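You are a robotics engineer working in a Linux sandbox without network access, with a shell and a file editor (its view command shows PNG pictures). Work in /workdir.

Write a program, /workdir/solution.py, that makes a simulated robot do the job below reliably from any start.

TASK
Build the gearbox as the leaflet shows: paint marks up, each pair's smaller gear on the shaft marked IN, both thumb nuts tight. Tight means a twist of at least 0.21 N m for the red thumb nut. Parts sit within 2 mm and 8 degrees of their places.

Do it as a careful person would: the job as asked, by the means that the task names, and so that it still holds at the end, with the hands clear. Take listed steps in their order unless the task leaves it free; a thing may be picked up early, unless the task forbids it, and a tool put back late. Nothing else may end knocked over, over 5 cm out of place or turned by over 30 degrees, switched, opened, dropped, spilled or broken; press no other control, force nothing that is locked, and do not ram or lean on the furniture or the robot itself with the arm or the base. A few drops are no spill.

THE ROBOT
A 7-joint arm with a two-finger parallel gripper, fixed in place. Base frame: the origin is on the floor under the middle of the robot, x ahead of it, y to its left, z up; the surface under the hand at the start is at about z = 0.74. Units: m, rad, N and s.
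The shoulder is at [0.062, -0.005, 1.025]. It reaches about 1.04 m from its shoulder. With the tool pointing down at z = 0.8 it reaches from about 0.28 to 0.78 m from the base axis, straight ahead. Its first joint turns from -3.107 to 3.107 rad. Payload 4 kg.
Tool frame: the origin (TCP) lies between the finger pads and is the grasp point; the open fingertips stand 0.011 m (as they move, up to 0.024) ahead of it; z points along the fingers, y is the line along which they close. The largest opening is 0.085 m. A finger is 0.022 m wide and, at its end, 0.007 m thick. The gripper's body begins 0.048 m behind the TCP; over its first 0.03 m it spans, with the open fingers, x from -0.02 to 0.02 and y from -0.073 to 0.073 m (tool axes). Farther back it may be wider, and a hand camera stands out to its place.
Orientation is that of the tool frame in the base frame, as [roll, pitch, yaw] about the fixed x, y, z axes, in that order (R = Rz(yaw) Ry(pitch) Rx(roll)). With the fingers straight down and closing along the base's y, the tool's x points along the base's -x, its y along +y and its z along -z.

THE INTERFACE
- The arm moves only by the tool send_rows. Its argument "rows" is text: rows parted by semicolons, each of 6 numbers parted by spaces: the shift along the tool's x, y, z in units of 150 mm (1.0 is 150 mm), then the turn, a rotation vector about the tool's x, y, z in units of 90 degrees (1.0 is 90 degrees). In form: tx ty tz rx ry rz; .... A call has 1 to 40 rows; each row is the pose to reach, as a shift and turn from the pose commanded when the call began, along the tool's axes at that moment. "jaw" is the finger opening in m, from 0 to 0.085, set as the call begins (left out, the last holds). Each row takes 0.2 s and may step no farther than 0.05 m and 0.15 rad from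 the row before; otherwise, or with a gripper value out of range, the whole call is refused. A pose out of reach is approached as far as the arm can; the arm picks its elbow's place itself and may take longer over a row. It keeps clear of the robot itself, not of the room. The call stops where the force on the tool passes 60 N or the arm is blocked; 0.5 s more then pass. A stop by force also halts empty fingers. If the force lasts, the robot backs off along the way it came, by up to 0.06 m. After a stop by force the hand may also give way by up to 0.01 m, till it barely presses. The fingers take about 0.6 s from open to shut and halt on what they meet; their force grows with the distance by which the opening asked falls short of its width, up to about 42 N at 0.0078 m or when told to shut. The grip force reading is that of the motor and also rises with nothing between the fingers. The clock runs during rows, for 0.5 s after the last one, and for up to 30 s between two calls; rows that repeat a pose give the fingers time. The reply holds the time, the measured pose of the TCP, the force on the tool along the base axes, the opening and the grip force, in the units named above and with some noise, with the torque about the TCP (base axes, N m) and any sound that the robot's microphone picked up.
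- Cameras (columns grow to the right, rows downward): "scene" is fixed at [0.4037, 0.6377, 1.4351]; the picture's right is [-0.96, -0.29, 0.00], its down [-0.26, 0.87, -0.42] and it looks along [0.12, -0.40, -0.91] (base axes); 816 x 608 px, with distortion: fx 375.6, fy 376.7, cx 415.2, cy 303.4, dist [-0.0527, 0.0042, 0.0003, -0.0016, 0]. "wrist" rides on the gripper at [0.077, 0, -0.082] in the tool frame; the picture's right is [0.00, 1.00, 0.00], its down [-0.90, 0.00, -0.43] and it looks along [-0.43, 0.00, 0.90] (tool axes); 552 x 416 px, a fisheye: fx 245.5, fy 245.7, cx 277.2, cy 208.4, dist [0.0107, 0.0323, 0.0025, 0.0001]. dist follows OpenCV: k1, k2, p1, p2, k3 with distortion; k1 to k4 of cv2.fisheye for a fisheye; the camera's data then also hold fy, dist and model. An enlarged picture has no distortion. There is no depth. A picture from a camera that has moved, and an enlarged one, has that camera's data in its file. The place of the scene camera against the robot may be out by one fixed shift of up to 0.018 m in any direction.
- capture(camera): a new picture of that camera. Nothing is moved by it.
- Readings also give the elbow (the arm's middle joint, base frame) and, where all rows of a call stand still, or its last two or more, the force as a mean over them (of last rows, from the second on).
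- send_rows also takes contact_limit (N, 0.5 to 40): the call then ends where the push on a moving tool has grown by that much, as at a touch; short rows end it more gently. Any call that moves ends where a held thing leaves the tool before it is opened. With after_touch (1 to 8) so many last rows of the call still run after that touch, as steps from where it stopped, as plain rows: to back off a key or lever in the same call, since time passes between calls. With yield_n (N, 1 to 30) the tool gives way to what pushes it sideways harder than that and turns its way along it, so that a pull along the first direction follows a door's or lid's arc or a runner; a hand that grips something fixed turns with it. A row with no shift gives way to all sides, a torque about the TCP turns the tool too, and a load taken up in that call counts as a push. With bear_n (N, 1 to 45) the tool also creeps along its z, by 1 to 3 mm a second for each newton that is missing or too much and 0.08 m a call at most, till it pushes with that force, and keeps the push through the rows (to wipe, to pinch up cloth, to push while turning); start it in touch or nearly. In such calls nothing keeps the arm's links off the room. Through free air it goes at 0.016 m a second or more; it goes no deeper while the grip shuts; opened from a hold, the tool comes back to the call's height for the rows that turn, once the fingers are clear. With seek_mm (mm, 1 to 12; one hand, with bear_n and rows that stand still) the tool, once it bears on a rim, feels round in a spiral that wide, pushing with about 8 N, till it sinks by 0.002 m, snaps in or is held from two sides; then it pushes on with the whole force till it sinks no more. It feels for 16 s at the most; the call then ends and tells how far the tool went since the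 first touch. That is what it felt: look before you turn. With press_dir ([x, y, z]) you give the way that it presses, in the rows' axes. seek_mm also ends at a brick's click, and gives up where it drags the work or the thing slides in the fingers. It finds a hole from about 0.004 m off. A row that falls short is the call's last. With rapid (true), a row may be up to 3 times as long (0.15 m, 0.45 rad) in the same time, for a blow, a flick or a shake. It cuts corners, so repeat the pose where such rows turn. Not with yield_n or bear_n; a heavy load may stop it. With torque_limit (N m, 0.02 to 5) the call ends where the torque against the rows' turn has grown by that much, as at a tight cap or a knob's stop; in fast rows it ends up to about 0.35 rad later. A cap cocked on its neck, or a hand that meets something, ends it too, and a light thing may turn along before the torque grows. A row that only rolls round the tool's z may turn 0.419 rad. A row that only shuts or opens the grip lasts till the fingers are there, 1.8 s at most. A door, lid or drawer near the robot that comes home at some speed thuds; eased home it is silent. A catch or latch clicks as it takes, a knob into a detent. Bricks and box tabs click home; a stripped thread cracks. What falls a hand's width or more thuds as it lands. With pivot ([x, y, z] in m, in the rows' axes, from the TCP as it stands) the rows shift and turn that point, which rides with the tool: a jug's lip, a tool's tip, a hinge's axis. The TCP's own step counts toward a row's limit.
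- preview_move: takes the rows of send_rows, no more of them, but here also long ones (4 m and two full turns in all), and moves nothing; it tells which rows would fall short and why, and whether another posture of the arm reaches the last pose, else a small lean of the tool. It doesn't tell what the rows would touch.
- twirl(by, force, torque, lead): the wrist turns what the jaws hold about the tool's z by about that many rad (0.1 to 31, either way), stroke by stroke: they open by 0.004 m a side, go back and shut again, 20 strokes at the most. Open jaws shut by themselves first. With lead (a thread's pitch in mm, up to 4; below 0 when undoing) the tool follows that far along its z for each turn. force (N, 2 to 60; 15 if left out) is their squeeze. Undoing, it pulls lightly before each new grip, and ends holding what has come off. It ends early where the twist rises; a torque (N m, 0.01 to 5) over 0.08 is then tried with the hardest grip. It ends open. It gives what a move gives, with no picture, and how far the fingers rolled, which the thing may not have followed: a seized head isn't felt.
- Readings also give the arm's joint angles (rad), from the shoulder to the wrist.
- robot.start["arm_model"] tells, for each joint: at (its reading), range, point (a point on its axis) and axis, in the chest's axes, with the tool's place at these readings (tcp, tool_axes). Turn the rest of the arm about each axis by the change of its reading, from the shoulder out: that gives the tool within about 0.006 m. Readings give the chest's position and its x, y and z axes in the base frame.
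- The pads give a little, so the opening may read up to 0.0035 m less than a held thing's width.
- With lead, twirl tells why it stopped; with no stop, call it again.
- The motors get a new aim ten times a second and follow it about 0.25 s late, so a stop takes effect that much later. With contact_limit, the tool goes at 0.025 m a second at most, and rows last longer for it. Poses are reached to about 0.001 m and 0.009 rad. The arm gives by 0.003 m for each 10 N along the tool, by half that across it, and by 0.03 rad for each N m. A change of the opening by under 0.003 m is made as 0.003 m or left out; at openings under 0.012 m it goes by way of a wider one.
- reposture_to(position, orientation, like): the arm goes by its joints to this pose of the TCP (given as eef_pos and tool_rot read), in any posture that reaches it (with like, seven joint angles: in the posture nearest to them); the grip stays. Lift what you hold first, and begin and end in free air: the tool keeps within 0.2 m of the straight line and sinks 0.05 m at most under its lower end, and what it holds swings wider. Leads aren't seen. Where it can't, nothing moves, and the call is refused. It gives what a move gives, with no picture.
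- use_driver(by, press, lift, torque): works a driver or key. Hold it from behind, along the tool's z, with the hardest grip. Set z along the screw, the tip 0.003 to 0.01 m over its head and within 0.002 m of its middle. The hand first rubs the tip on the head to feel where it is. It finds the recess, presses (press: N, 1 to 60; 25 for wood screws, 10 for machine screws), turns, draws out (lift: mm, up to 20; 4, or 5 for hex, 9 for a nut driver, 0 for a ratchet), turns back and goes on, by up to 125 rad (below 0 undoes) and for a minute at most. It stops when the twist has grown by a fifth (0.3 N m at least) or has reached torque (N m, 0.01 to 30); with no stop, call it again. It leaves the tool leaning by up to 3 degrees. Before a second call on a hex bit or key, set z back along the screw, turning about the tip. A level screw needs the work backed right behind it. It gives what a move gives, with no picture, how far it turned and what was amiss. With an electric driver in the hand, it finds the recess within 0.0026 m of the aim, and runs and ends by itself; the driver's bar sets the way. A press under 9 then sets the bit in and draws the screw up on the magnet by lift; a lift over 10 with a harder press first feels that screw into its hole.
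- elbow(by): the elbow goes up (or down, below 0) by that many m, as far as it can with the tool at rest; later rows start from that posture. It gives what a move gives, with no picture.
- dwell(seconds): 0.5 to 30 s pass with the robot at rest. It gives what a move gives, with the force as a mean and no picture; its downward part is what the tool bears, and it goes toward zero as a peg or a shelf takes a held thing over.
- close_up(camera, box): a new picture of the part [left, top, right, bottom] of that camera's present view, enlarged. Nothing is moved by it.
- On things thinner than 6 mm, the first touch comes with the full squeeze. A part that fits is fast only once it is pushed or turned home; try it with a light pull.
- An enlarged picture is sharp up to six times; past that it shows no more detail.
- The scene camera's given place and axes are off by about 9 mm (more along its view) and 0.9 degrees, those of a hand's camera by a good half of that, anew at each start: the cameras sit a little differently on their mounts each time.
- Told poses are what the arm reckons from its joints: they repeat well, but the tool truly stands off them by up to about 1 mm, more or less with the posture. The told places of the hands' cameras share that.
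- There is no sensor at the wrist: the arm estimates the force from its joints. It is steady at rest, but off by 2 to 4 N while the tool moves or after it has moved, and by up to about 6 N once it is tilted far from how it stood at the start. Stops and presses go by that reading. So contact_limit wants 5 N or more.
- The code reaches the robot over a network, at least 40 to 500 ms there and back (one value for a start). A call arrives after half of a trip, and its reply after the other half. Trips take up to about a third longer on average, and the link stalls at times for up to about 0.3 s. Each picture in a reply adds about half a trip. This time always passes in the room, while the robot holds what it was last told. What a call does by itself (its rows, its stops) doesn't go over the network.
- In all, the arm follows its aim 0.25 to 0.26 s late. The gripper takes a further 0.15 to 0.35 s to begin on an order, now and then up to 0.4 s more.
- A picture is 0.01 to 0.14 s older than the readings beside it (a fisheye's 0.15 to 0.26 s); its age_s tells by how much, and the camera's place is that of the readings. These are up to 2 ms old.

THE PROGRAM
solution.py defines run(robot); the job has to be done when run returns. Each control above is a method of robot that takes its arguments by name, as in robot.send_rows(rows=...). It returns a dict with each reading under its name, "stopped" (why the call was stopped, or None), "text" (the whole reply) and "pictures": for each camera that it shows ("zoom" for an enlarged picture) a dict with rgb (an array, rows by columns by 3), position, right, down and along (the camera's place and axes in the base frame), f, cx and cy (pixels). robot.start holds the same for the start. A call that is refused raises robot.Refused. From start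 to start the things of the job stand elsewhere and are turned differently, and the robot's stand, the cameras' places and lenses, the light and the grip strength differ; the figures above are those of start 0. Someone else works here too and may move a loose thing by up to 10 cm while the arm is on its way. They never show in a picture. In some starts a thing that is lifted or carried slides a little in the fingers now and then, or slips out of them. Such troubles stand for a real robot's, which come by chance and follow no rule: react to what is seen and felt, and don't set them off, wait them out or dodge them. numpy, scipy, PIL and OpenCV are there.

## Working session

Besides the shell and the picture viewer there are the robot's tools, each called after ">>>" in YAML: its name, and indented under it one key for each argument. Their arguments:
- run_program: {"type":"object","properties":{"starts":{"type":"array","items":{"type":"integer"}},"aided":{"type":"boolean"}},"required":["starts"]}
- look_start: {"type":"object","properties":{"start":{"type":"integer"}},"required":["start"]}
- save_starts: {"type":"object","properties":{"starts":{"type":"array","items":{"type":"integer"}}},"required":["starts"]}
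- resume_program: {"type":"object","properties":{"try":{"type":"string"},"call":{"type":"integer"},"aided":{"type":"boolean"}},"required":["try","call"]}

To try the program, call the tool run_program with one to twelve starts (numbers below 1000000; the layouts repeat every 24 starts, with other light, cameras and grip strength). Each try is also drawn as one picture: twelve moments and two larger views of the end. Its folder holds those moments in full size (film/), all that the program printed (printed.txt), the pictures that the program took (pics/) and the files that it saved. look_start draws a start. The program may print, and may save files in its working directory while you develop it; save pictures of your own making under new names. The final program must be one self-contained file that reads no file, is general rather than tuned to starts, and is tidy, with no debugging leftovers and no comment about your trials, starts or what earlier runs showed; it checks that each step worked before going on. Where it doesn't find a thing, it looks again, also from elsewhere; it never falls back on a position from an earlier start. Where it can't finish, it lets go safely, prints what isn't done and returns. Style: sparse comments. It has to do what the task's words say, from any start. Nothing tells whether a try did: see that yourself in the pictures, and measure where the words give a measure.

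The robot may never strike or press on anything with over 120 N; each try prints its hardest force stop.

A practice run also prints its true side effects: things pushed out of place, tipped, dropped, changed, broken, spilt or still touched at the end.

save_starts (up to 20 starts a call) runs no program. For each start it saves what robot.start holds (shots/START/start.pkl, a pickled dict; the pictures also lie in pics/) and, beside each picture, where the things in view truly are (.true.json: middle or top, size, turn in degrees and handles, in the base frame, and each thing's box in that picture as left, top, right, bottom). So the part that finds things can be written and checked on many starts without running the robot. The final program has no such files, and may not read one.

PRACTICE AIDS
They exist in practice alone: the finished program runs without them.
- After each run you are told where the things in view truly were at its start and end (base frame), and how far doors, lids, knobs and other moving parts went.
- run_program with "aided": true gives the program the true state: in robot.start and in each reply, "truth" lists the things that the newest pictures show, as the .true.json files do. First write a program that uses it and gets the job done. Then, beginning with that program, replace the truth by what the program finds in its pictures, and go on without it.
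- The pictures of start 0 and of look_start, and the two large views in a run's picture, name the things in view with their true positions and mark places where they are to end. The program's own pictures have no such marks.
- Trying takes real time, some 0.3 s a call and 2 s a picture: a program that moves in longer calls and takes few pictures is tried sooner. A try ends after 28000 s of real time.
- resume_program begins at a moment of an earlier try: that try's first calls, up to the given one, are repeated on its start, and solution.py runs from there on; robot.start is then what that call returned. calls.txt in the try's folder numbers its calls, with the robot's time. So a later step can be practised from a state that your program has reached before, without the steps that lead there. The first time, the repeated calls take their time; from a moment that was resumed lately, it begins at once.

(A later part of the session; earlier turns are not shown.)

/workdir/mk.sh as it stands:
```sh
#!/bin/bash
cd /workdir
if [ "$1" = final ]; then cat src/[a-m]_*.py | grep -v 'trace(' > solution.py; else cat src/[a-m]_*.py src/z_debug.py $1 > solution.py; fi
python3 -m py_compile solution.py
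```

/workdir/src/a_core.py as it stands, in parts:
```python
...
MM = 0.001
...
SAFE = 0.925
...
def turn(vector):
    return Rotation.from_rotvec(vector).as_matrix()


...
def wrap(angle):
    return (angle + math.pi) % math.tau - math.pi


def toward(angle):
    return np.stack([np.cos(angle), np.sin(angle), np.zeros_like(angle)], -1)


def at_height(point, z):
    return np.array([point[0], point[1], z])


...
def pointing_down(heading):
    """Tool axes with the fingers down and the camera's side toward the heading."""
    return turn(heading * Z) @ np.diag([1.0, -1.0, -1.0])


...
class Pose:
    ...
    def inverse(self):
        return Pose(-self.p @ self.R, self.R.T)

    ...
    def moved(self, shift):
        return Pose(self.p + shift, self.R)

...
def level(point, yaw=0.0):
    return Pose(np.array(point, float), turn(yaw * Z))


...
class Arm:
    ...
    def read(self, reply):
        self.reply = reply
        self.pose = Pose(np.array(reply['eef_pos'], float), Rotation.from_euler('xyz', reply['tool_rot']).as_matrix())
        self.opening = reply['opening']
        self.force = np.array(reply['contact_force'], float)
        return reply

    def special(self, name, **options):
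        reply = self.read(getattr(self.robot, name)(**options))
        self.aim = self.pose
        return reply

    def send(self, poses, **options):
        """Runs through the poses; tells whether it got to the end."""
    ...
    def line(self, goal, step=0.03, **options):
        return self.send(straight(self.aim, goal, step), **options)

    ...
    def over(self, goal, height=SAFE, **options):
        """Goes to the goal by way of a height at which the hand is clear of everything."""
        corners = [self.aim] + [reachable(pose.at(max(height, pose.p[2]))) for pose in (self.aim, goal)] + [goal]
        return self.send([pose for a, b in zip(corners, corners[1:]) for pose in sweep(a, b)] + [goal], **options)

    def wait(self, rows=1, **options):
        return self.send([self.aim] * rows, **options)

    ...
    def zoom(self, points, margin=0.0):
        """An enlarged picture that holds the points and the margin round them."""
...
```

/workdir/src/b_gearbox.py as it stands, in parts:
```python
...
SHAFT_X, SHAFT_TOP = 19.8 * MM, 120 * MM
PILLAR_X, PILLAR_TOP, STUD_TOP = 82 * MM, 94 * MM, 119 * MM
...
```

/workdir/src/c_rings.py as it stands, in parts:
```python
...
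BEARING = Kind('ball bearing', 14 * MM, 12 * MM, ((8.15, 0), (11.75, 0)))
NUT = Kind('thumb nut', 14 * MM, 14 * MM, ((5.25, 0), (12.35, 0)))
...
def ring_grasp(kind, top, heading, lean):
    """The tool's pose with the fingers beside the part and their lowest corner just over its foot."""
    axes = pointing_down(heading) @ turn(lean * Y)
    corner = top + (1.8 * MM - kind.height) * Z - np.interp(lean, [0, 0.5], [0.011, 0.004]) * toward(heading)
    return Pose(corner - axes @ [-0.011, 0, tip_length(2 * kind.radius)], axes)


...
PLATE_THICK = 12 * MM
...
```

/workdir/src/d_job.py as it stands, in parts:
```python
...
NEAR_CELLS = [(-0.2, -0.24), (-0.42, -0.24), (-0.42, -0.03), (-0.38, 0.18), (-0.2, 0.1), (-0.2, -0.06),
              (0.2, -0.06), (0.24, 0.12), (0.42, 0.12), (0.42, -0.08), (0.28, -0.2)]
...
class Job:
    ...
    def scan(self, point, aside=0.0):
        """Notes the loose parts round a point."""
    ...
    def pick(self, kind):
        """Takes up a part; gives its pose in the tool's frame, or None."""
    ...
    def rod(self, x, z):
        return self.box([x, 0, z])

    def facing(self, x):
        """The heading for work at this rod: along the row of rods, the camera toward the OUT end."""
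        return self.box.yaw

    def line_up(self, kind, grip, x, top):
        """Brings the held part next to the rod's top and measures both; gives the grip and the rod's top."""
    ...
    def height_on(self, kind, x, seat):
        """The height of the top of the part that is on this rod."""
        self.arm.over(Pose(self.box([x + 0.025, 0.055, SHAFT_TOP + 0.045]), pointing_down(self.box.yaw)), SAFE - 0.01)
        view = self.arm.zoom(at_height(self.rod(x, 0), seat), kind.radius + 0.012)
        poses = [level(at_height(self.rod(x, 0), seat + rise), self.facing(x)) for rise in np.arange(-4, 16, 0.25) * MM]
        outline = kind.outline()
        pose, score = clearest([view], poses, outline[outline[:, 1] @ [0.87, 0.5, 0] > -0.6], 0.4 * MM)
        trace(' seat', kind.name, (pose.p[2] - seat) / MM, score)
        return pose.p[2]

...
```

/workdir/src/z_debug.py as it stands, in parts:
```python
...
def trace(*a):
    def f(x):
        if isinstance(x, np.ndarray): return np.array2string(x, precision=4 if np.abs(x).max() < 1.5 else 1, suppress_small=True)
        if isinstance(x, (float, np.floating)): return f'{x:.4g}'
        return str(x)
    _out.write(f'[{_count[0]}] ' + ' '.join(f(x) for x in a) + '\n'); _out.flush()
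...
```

View /workdir/tmp/m.png

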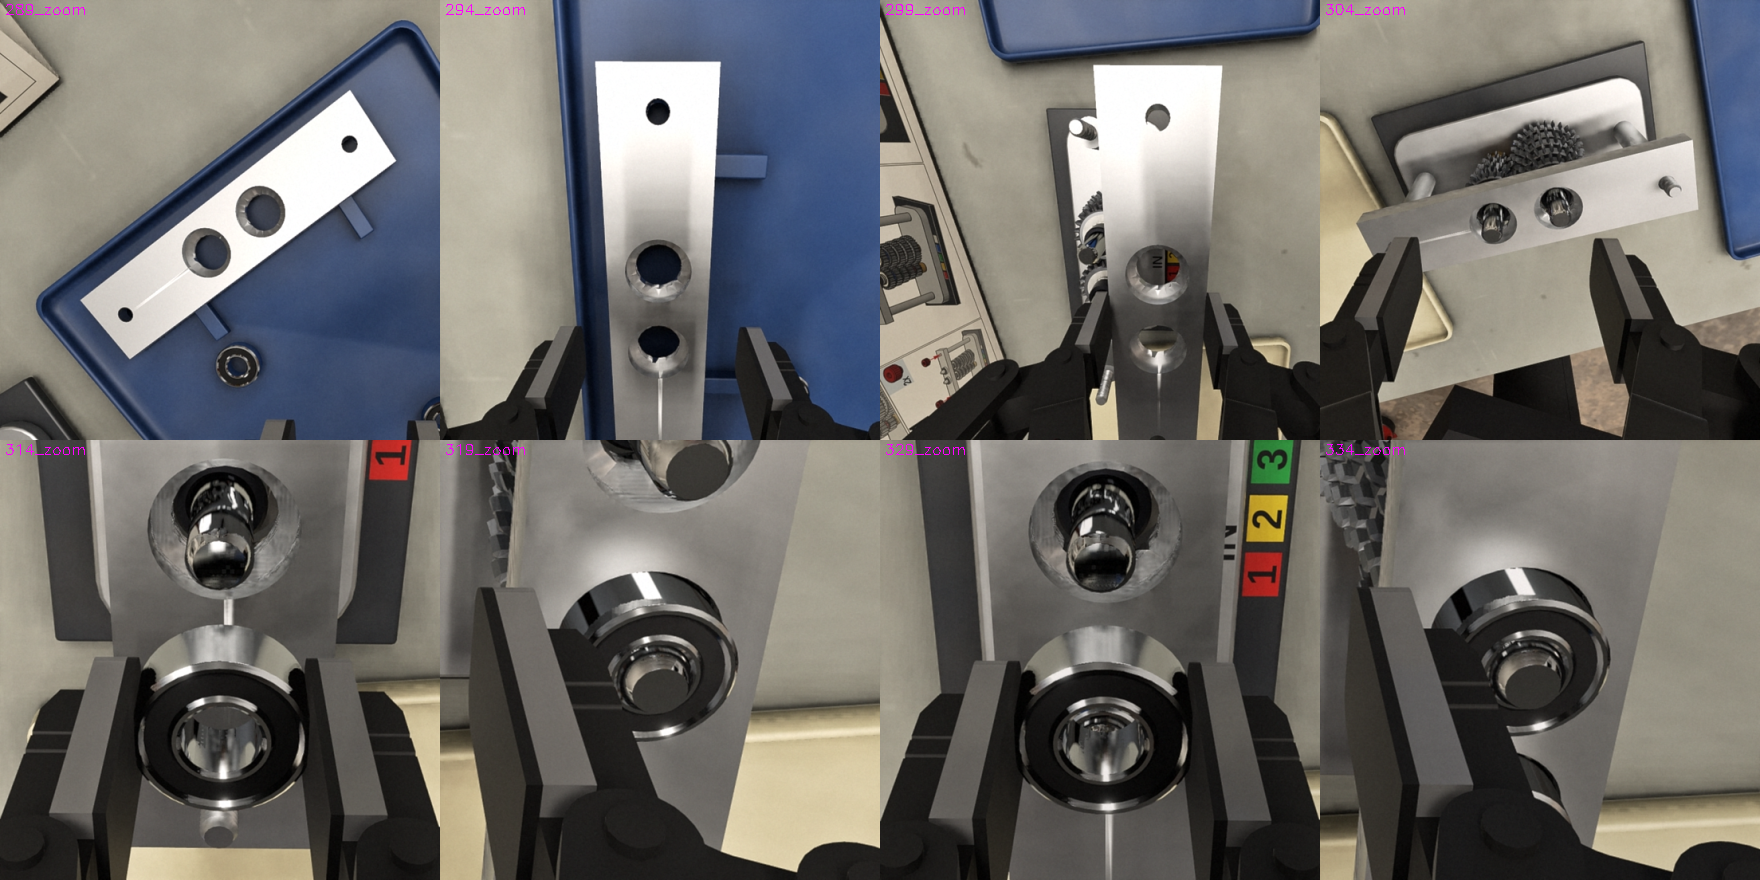

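```bash
cd /workdir && python3 - <<'E'
s=open('src/c_rings.py').read()
s=s.replace("corner = top + (1.8 * MM - kind.height) * Z","corner = top + ((4 if kind is NUT else 1.8) * MM - kind.height) * Z")
open('src/c_rings.py','w').write(s)
s=open('src/d_job.py').read()
s=s.replace("[x + 0.025, 0.055, SHAFT_TOP + 0.045]), pointing_down(self.box.yaw)), SAFE - 0.01)","[x, 0, SHAFT_TOP + 0.05]) + 0.01 * toward(heading), pointing_down(heading)), SAFE - 0.01)")
s=s.replace('''        self.arm.over(Pose(self.box([x, 0, SHAFT_TOP + 0.05])''','''        heading = self.box.yaw + 0.7
        self.arm.over(Pose(self.box([x, 0, SHAFT_TOP + 0.05])''')
s=s.replace("seat + rise), self.facing(x))","seat + rise), heading)").replace("outline[:, 1] @ [0.87, 0.5, 0] > -0.6","outline[:, 1, 0] > -0.6")
s=s.replace("+ 0.01 * toward(heading), pointing","+ 0.025 * toward(heading), pointing")
open('src/d_job.py','w').write(s)
E
cat > src/t_h.py <<'E'

def brief(r): return ' | '.join(l for l in r['text'].split('\n') if not l.startswith(('elbow', 'chest', 'joint', 'tool_rot')))
def _run(robot):
    job = Job(robot); arm = job.arm
    arm.mount = np.array([0.0016, 0.0013, -0.0053, 0.0064, -0.0013, -0.0048]); job.box = level([0.5428, 0.2965, 0.7528], math.radians(-49.62))
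    top = job.box.p[2] + PILLAR_TOP + PLATE_THICK
    for x in (-SHAFT_X, SHAFT_X):
        tool = Pose(at_height(job.rod(x, 0), top + 0.013 + 0.0242), pointing_down(job.box.yaw))
        arm.over(tool, jaw=0.015)
        for k in range(1, 26):
            arm.line(tool.moved(-k * MM * Z))
            trace('press', k, (arm.pose.p[2] - 0.0242 - top) / MM, arm.force, arm.opening)
            if arm.force[2] > 42 or arm.reply['stopped']: break
        trace(brief(arm.reply))
        job.height_on(BEARING, x, top + 0.004)
    for x, y in NEAR_CELLS[6:10]: job.scan(job.box([x, y, 0]))
    job.sightings = [s for s in job.sightings if s.place[0] < 0.8]
    grip = job.pick(NUT)
    x = PILLAR_X
    grip, tip = job.line_up(NUT, grip, x, STUD_TOP)
    p0 = level(tip + (NUT.height + 3 * MM) * Z, job.box.yaw) @ grip.inverse()
    arm.line(p0)
    arm.line(p0.moved(-0.012 * Z), MM, contact_limit=5)
    trace('touch', ((arm.pose @ grip).p - tip) / MM, brief(arm.reply))
    arm.zoom(tip, 0.025)
    for k in range(6):
        arm.special('twirl', by=12, lead=1.25, torque=0.3, force=20)
        trace('twirl', ((arm.pose @ grip).p - tip) / MM, brief(arm.reply))
        arm.zoom(tip, 0.025)
E
./mk.sh src/t_h.py; tail -1 runs/013_start0/calls.txt
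```

```text
291 464.0 s close_up
```

>>> resume_program:
  try: "013_start0"
  call: 291

```text
start 0: the program ran to its end; ended at 756 s after 78 calls; force stops 0; side effects: none; picture: runs/014_start0/film.png
truly, at the start (base frame, m): gearbox end plate middle [0.544, 0.297, 0.806], turned -50.0 degrees; bronze bush middle [0.597, 0.067, 0.748], turned -45.0 degrees; bronze bush middle [0.706, 0.032, 0.748], turned -135.0 degrees; small red marked gear middle [0.239, 0.319, 0.746], turned 107.0 degrees; large red marked gear middle [0.317, 0.598, 0.75], turned -127.0 degrees; small yellow marked gear middle [0.107, 0.508, 0.746], turned 72.0 degrees; large yellow marked gear middle [0.375, 0.403, 0.75], turned -45.0 degrees; small green marked gear middle [0.325, 0.34, 0.75], turned -45.0 degrees; large green marked gear middle [0.249, 0.522, 0.75], turned 8.0 degrees; small blue marked gear middle [0.273, 0.385, 0.75], turned 123.0 degrees; large blue marked gear middle [0.384, 0.634, 0.746], turned -139.0 degrees; white marked gear middle [0.311, 0.467, 0.75], turned -45.0 degrees; white marked gear middle [0.502, 0.506, 0.746], turned -30.0 degrees; black spacer middle [0.64, 0.025, 0.75], turned -45.0 degrees; black spacer middle [0.782, -0.028, 0.75], turned 149.0 degrees; bearing plate middle [0.776, 0.13, 0.758], turned -44.0 degrees
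truly, at the end (base frame, m): gearbox end plate middle [0.544, 0.297, 0.806], turned -50.0 degrees; large red marked gear middle [0.557, 0.282, 0.779], turned 126.0 degrees; large yellow marked gear middle [0.556, 0.282, 0.791], turned -149.0 degrees; large green marked gear middle [0.557, 0.282, 0.803], turned -108.0 degrees; large blue marked gear middle [0.557, 0.282, 0.815], turned 118.0 degrees; bearing plate middle [0.544, 0.297, 0.852], turned -49.0 degrees; small ball bearing middle [0.531, 0.312, 0.857], turned -92.0 degrees; small ball bearing middle [0.557, 0.282, 0.857], turned 90.0 degrees; red thumb nut middle [0.597, 0.235, 0.865], turned -91.0 degrees; blue gearbox tray middle [0.718, 0.06, 0.747], turned -45.0 degrees; gearbox leaflet middle [0.755, 0.456, 0.873], turned -43.0 degrees; cream gear tray middle [0.311, 0.467, 0.747], turned -45.0 degrees
```

```bash
cd /workdir && cut -c1-520 runs/014_start0/out.txt; ls runs/014_start0/pics | grep png | tr '\n' ' '
```

```text
[4] press 1 11.7 [-0.4  0.5  0. ] 0.0152
[5] press 2 10.6 [0.7 0.6 0.5] 0.0152
[6] press 3 9.9 [ 0.5 -0.6 -0.6] 0.0152
[7] press 4 8.9 [1.  0.6 0.1] 0.0152
[8] press 5 7.5 [-0.2  0.9 -0.1] 0.0152
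[9] press 6 7.5 [-0.2  0.8  0. ] 0.0152
[10] press 7 5.4 [-0.6  0.3  0.6] 0.0152
[11] press 8 5.4 [-1.2  0.7 -0.2] 0.0152
[12] press 9 4.2 [-0.2  1.1  0.5] 0.0152
[13] press 10 4 [0.1 1.9 2.1] 0.0152
[14] press 11 4 [-0.3  1.7  4.2] 0.0152
[15] press 12 4 [-1.1  1.1  7.3] 0.0155
[16] press 13 4 [-0.4  2.2 10.5] 0.0152
[17] press 14 4 [-2.1  1.2 12.1] 0.0152
[18] press 15 4 [-3.2  0.6 16.4] 0.0155
[19] press 16 4 [-4.8 -0.3 26.3] 0.0155
[20] press 17 4 [-7.5 -2.5 38.8] 0.0133
[21] press 18 4 [-10.1  -4.4  52.6] 0.0133
[21] time: 481.0 | eef_pos: [0.5302, 0.3118, 0.887] | contact_force: [-10.1, -4.4, 52.6] | moment: [-0.57, 0.43, 0.15] | opening: 0.0133 | finger_force: 5.9
[22] STOP send_rows stopped in row 3: the held thing left the tool; the commanded pose is now the measured one
[23]  seat ball bearing 1 0.4622
[25] press 1 11.9 [-0.5  0.6 -0.1] 0.0152
[26] press 2 11.2 [ 0.2  1.6 -0.3] 0.0152
[27] press 3 9.4 [-1.3  1.9 -0.1] 0.0152
[28] press 4 9.1 [-0.2  0.5  0.8] 0.0152
[29] press 5 8.3 [ 0.2  1.4 -0.2] 0.0152
[30] press 6 7.1 [0.9 1.7 1.8] 0.0152
[31] press 7 5.9 [-0.6  2.   0.5] 0.0152
[32] press 8 4.9 [-1.1  0.6 -0.6] 0.0152
[33] press 9 4 [-0.3 -0.2 -0.1] 0.0152
[34] press 10 4 [-0.7 -0.3  1.9] 0.0152
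[35] press 11 4 [-0.4 -0.8  2.5] 0.0152
[36] press 12 4 [-1.1 -0.4  5.6] 0.0152
[37] press 13 4.1 [-3.  -1.7 10.5] 0.0155
[38] press 14 4 [-3.6 -1.  12.7] 0.0155
[39] press 15 4 [-3.1 -1.  15.5] 0.0155
[40] press 16 4 [-4.6 -3.2 26.6] 0.0161
[41] press 17 4.1 [-6.6 -3.8 37.3] 0.0133
[42] press 18 4 [-10.5  -5.8  50.6] 0.0136
[42] time: 497.6 | eef_pos: [0.5562, 0.2815, 0.887] | contact_force: [-10.5, -5.8, 50.6] | moment: [-0.47, 0.59, 0.11] | opening: 0.0136 | finger_force: 6.5
[43] STOP send_rows stopped in row 4: the held thing left the tool; the commanded pose is now the measured one
[44]  seat ball bearing 0.25 0.3528
[56] grasp thumb nut [ 0.7256 -0.0616  0.756 ] 0.1132 -30 0
[58]  fit [ 0.7256 -0.0616  0.7594] [-0.0244 -0.025   0.    ] 0.9062
[60]  down True [ 0.1307 -0.4276 -0.2728] None [0.  1.  0.9]
[61]  shut 0.0276 42 [ 0.4  0.4 -0.2]
[62]  carried 0.0276 None
[63]  held [-0.9668 -0.1885  1.399 ] [-0.0345  0.0012  0.    ] 0.7708 rod [0.3313 0.5851 0.    ] 0.775
[65] touch [0.7 0.4 7.4] time: 532.6 | eef_pos: [0.5977, 0.2332, 0.8938] | contact_force: [0.0, 2.4, 4.5] | moment: [-0.09, 0.13, 0.14] | opening: 0.026 | finger_force: 41.9
[67] twirl [-0.5  1.   5.9] time: 591.6 | eef_pos: [0.5969, 0.2341, 0.8923] | contact_force: [-0.3, 1.1, -0.4] | mean force: [-0.64, 1.17, -0.48] | moment: [-0.07, -0.1, 0.07] | opening: 0.0387 | finger_force: 0.0 | fingers rolled: 12.008 | strokes: 6
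[69] twirl [-1.5 -0.1  4.8] time: 650.1 | eef_pos: [0.5962, 0.2336, 0.8913] | contact_force: [0.2, 0.7, 0.1] | mean force: [0.31, 1.11, 0.32] | moment: [0.0, -0.11, 0.09] | opening: 0.0387 | finger_force: 0.0 | fingers rolled: 12.008 | strokes: 6
[71] twirl [1.3 0.9 3.5] time: 698.7 | eef_pos: [0.5965, 0.2337, 0.8899] | contact_force: [0.1, 0.9, -0.3] | mean force: [0.17, 0.91, -0.27] | moment: [-0.12, -0.13, 0.02] | opening: 0.0387 | finger_force: 0.0 | fingers rolled: 12.008 | strokes: 5
[73] STOP twirl the twist at the wrist rose to the torque asked for
[73] twirl [-0.6  0.7  3.9] time: 731.8 | eef_pos: [0.5968, 0.2337, 0.8903] | contact_force: [1.6, 1.1, 1.1] | mean force: [1.59, 1.27, 1.1] | moment: [-0.12, 0.25, 0.07] | opening: 0.0387 | finger_force: 0.0 | fingers rolled: 1.885 | strokes: 4 | stopped: the twist at the wrist rose to the torque asked for
[75] STOP twirl the twist at the wrist rose to the torque asked for
[75] twirl [-0.7  0.8  4. ] time: 743.6 | eef_pos: [0.5967, 0.2337, 0.8904] | contact_force: [0.9, 0.6, 0.6] | mean force: [0.91, 0.86, 0.37] | moment: [-0.1, 0.19, 0.12] | opening: 0.0387 | finger_force: 0.2 | fingers rolled: 0.035 | strokes: 2 | stopped: the twist at the wrist rose to the torque asked for
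[77] STOP twirl the twist at the wrist rose to the torque asked for
[77] twirl [-1.2  1.   4.1] time: 755.4 | eef_pos: [0.5963, 0.234, 0.8905] | contact_force: [-0.4, 1.1, 0.5] | mean force: [-0.19, 0.69, 0.34] | moment: [-0.06, -0.02, 0.08] | opening: 0.0387 | finger_force: 0.2 | fingers rolled: 0.017 | strokes: 2 | stopped: the twist at the wrist rose to the torque asked for
335_zoom.png 337_wrist.png 359_zoom.png 380_zoom.png 382_zoom.png 385_zoom.png 387_zoom.png 389_zoom.png 391_zoom.png 393_zoom.png 395_zoom.png 400_zoom.png 404_zoom.png 407_zoom.png 410_zoom.png 413_zoom.png 415_zoom.png 418_zoom.png 420_zoom.png 
```

```bash
cd /workdir && cat > src/t_h.py <<'E'

def _run(robot):
    job = Job(robot); arm = job.arm
    def nut():
        r = robot.close_up(camera='wrist', box=[200, 230, 350, 380])
        return [(t['centre'], t['yaw']) for t in r.get('truth', []) if 'nut' in t['name'] and t['centre'][2] > .8]
    base = arm.aim.moved(-3 * MM * Z)
    arm.line(base); arm.wait(3, jaw=0.0)
    y0 = arm.pose.yaw
    trace('start', nut(), arm.reply['moment'], arm.opening)
    seq = list(np.arange(-0.01, -0.101, -0.01)) + [-0.2, -0.3] + list(np.arange(-0.25, 0.1, 0.025)) + list(np.arange(0.1, 1.01, 0.06))
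    for i, a in enumerate(seq):
        arm.send([Pose(base.p, base.R @ turn(a * Z))] * 3)
        trace(round(a, 3), round(-wrap(arm.pose.yaw - y0), 3), arm.reply['moment'][2], arm.force[2], nut() if i % 3 == 2 else '')
E
./mk.sh src/t_h.py; tail -1 runs/014_start0/calls.txt
```

```text
369 755.5 s close_up
```

>>> resume_program:
  try: "014_start0"
  call: 365
  aided: true

```text
start 0: the program ran to its end; ended at 785 s after 61 calls; force stops 0; side effects: gb nut0 is still touched; picture: runs/015_start0/film.png
truly, at the start (base frame, m): gearbox end plate middle [0.544, 0.297, 0.806], turned -50.0 degrees; bronze bush middle [0.597, 0.067, 0.748], turned -45.0 degrees; bronze bush middle [0.706, 0.032, 0.748], turned -135.0 degrees; small red marked gear middle [0.239, 0.319, 0.746], turned 107.0 degrees; large red marked gear middle [0.317, 0.598, 0.75], turned -127.0 degrees; small yellow marked gear middle [0.107, 0.508, 0.746], turned 72.0 degrees; large yellow marked gear middle [0.375, 0.403, 0.75], turned -45.0 degrees; small green marked gear middle [0.325, 0.34, 0.75], turned -45.0 degrees; large green marked gear middle [0.249, 0.522, 0.75], turned 8.0 degrees; small blue marked gear middle [0.273, 0.385, 0.75], turned 123.0 degrees; large blue marked gear middle [0.384, 0.634, 0.746], turned -139.0 degrees; white marked gear middle [0.311, 0.467, 0.75], turned -45.0 degrees; white marked gear middle [0.502, 0.506, 0.746], turned -30.0 degrees; black spacer middle [0.64, 0.025, 0.75], turned -45.0 degrees; black spacer middle [0.782, -0.028, 0.75], turned 149.0 degrees; bearing plate middle [0.776, 0.13, 0.758], turned -44.0 degrees
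truly, at the end (base frame, m): gearbox end plate middle [0.544, 0.297, 0.806], turned -50.0 degrees; large red marked gear middle [0.557, 0.282, 0.779], turned 126.0 degrees; large yellow marked gear middle [0.556, 0.282, 0.791], turned -149.0 degrees; small green marked gear middle [0.531, 0.312, 0.803], turned -150.0 degrees; large green marked gear middle [0.557, 0.282, 0.803], turned -108.0 degrees; large blue marked gear middle [0.557, 0.282, 0.815], turned 118.0 degrees; white marked gear middle [0.557, 0.282, 0.827], turned -148.0 degrees; bearing plate middle [0.544, 0.297, 0.852], turned -50.0 degrees; small ball bearing middle [0.531, 0.312, 0.857], turned -93.0 degrees; small ball bearing middle [0.557, 0.282, 0.857], turned 89.0 degrees; red thumb nut middle [0.597, 0.234, 0.865], turned -102.0 degrees; red thumb nut middle [0.871, -0.076, 0.747], turned 4.0 degrees; blue gearbox tray middle [0.718, 0.06, 0.747], turned -45.0 degrees; gearbox leaflet middle [0.755, 0.456, 0.873], turned -43.0 degrees; cream gear tray middle [0.311, 0.467, 0.747], turned -45.0 degrees
```

```bash
cd /workdir && cut -c1-200 runs/015_start0/out.txt
```

```text
[5] start [([0.597, 0.235, 0.865], -84.0)] [-0.07, -0.03, 0.19] 0.026
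[6] -0.01 -0.005 -0.01 0.1 
[7] -0.02 -0.018 0.03 0.2 
[9] -0.03 -0.024 0.02 0.1 [([0.597, 0.235, 0.865], -83.0)]
[10] -0.04 -0.039 -0.07 0.4 
[11] -0.05 -0.045 -0.09 -0.2 
[13] -0.06 -0.06 -0.04 -0.5 [([0.597, 0.235, 0.865], -81.0)]
[14] -0.07 -0.066 -0.1 -1.2 
[15] -0.08 -0.082 0.04 -0.8 
[17] -0.09 -0.089 0.02 -0.5 [([0.597, 0.235, 0.865], -79.0)]
[18] -0.1 -0.103 0.04 -1.4 
[19] -0.2 -0.199 0.07 -0.9 
[21] -0.3 -0.304 0.14 -1.1 [([0.597, 0.235, 0.865], -67.0)]
[22] -0.25 -0.259 0.24 -2.1 
[23] -0.225 -0.232 0.2 -3.8 
[25] -0.2 -0.201 0.19 -2.6 [([0.597, 0.235, 0.865], -72.0)]
[26] -0.175 -0.172 0.17 -3 
[27] -0.15 -0.152 0.26 -4.1 
[29] -0.125 -0.127 0.19 -3.6 [([0.597, 0.235, 0.865], -76.0)]
[30] -0.1 -0.106 0.18 -4.1 
[31] -0.075 -0.079 0.17 -4.5 
[33] -0.05 -0.054 0.23 -3.8 [([0.597, 0.235, 0.865], -80.0)]
[34] -0.025 -0.024 0.23 -2.6 
[35] -0 -0.004 0.24 -1.4 
[37] 0.025 0.026 0.35 -4.6 [([0.597, 0.235, 0.865], -84.0)]
[38] 0.05 0.049 0.37 -2.3 
[39] 0.075 0.075 0.38 -2.7 
[41] 0.1 0.096 0.29 -2.1 [([0.597, 0.235, 0.865], -88.0)]
[42] 0.16 0.154 0.21 -1.7 
[43] 0.22 0.213 0.28 -2.2 
[45] 0.28 0.274 0.48 -3.1 [([0.597, 0.234, 0.865], -97.0)]
[46] 0.34 0.335 0.45 -2.1 
[47] 0.4 0.4 0.49 -0.7 
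[49] 0.46 0.464 0.53 1.1 [([0.597, 0.234, 0.865], -101.0)]
[50] 0.52 0.523 0.43 -2.6 
[51] 0.58 0.585 0.38 -2.5 
[53] 0.64 0.639 0.44 -2 [([0.597, 0.234, 0.865], -102.0)]
[54] 0.7 0.702 0.46 0.5 
[55] 0.76 0.765 0.35 -1.3 
[57] 0.82 0.822 0.22 -1.1 [([0.597, 0.234, 0.865], -102.0)]
[58] 0.88 0.887 0.07 0.7 
[59] 0.94 0.942 0.03 -2.4 
[61] 1 1.002 -0.03 4.4 [([0.597, 0.234, 0.865], -102.0)]
```

```bash
cd /workdir && cat > src/t_h.py <<'E'

def brief(r): return ' | '.join(l for l in r['text'].split('\n') if not l.startswith(('elbow', 'chest', 'joint', 'tool_rot', 'eef', 'contact', 'truth')))[:330]
def _run(robot):
    job = Job(robot); arm = job.arm
    def nut():
        r = robot.close_up(camera='wrist', box=[200, 230, 350, 380])
        return [t['yaw'] for t in r.get('truth', []) if 'nut' in t['name'] and t['centre'][2] > .8]
    base = arm.aim.moved(-3 * MM * Z)
    arm.line(base)
    seq = np.arange(0.03, 0.91, 0.03)
    for jaw in (0.04, 0.04, 0.0, 0.0):
        arm.wait(2, jaw=0.04)
        arm.line(Pose(base.p, base.R @ turn(-0.1 * Z))); arm.line(base)
        arm.wait(3, jaw=jaw)
        M = [arm.reply['moment'][2]]; N = [nut()]
        for i, a in enumerate(seq):
            arm.send([Pose(base.p, base.R @ turn(a * Z))])
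            M.append(arm.reply['moment'][2])
            if jaw == 0 and i % 5 == 4: N.append(nut())
        trace(jaw, ' '.join(f'{m*100:.0f}' for m in M), N, arm.opening)
    arm.wait(2, jaw=0.04); arm.line(base)
    for k in range(2):
        arm.special('twirl', by=1.5, lead=1.0, torque=1.0, force=60)
        trace('twirl', brief(arm.reply), nut())
E
./mk.sh src/t_h.py
```

```text
(no output)
```

>>> resume_program:
  try: "014_start0"
  call: 365
  aided: true

```text
start 0: the program ran to its end; ended at 874 s after 161 calls; force stops 0; side effects: none; picture: runs/016_start0/film.png
truly, at the start (base frame, m): gearbox end plate middle [0.544, 0.297, 0.806], turned -50.0 degrees; bronze bush middle [0.597, 0.067, 0.748], turned -45.0 degrees; bronze bush middle [0.706, 0.032, 0.748], turned -135.0 degrees; small red marked gear middle [0.239, 0.319, 0.746], turned 107.0 degrees; large red marked gear middle [0.317, 0.598, 0.75], turned -127.0 degrees; small yellow marked gear middle [0.107, 0.508, 0.746], turned 72.0 degrees; large yellow marked gear middle [0.375, 0.403, 0.75], turned -45.0 degrees; small green marked gear middle [0.325, 0.34, 0.75], turned -45.0 degrees; large green marked gear middle [0.249, 0.522, 0.75], turned 8.0 degrees; small blue marked gear middle [0.273, 0.385, 0.75], turned 123.0 degrees; large blue marked gear middle [0.384, 0.634, 0.746], turned -139.0 degrees; white marked gear middle [0.311, 0.467, 0.75], turned -45.0 degrees; white marked gear middle [0.502, 0.506, 0.746], turned -30.0 degrees; black spacer middle [0.64, 0.025, 0.75], turned -45.0 degrees; black spacer middle [0.782, -0.028, 0.75], turned 149.0 degrees; bearing plate middle [0.776, 0.13, 0.758], turned -44.0 degrees
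truly, at the end (base frame, m): gearbox end plate middle [0.544, 0.297, 0.806], turned -50.0 degrees; small red marked gear middle [0.531, 0.312, 0.779], turned 3.0 degrees; large red marked gear middle [0.557, 0.282, 0.779], turned 126.0 degrees; small yellow marked gear middle [0.531, 0.312, 0.791], turned -138.0 degrees; large yellow marked gear middle [0.557, 0.282, 0.791], turned -149.0 degrees; small green marked gear middle [0.531, 0.312, 0.803], turned -150.0 degrees; large green marked gear middle [0.557, 0.282, 0.803], turned -108.0 degrees; small blue marked gear middle [0.531, 0.312, 0.815], turned 13.0 degrees; large blue marked gear middle [0.557, 0.282, 0.815], turned 118.0 degrees; white marked gear middle [0.531, 0.312, 0.827], turned -156.0 degrees; white marked gear middle [0.557, 0.282, 0.827], turned -148.0 degrees; bearing plate middle [0.544, 0.297, 0.852], turned -50.0 degrees; small ball bearing middle [0.531, 0.312, 0.857], turned -93.0 degrees; small ball bearing middle [0.557, 0.282, 0.857], turned 89.0 degrees; red thumb nut middle [0.597, 0.235, 0.865], turned -106.0 degrees; red thumb nut middle [0.871, -0.076, 0.747], turned 4.0 degrees
```

```bash
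cd /workdir && cut -c1-420 runs/016_start0/out.txt
```

```text
[38] 0.04 7 8 7 8 6 3 2 11 8 7 3 6 18 14 9 11 3 11 11 1 -1 5 -4 5 7 9 4 5 5 3 0 [[-84.0]] 0.0387
[73] 0.04 12 13 7 -2 -4 -9 -5 6 4 2 2 12 9 5 12 18 11 12 15 16 10 3 13 9 8 0 6 2 9 -2 3 [[-84.0]] 0.0387
[114] 0 -6 31 44 47 41 46 44 46 51 60 47 62 61 58 51 49 45 58 51 45 45 44 43 38 37 35 25 20 16 -3 -3 [[-84.0], [-90.0], [-98.0], [-101.0], [-103.0], [-103.0], [-103.0]] 0.0276
[155] 0 20 21 20 14 9 10 1 5 -2 -2 4 27 49 61 62 60 66 56 60 57 58 45 50 37 39 28 36 20 24 21 16 [[-103.0], [-103.0], [-103.0], [-104.0], [-105.0], [-106.0], [-106.0]] 0.0279
[159] twirl time: 857.4 | mean force: [-0.62, 0.4, -0.19] | moment: [0.02, -0.13, 0.06] | opening: 0.0415 | finger_force: 0.2 | fingers rolled: 1.501 | strokes: 2 [-106.0]
[161] twirl time: 873.9 | mean force: [0.68, 1.37, 0.33] | moment: [-0.14, 0.0, 0.06] | opening: 0.0418 | finger_force: 0.1 | fingers rolled: 1.501 | strokes: 2 [-106.0]
```

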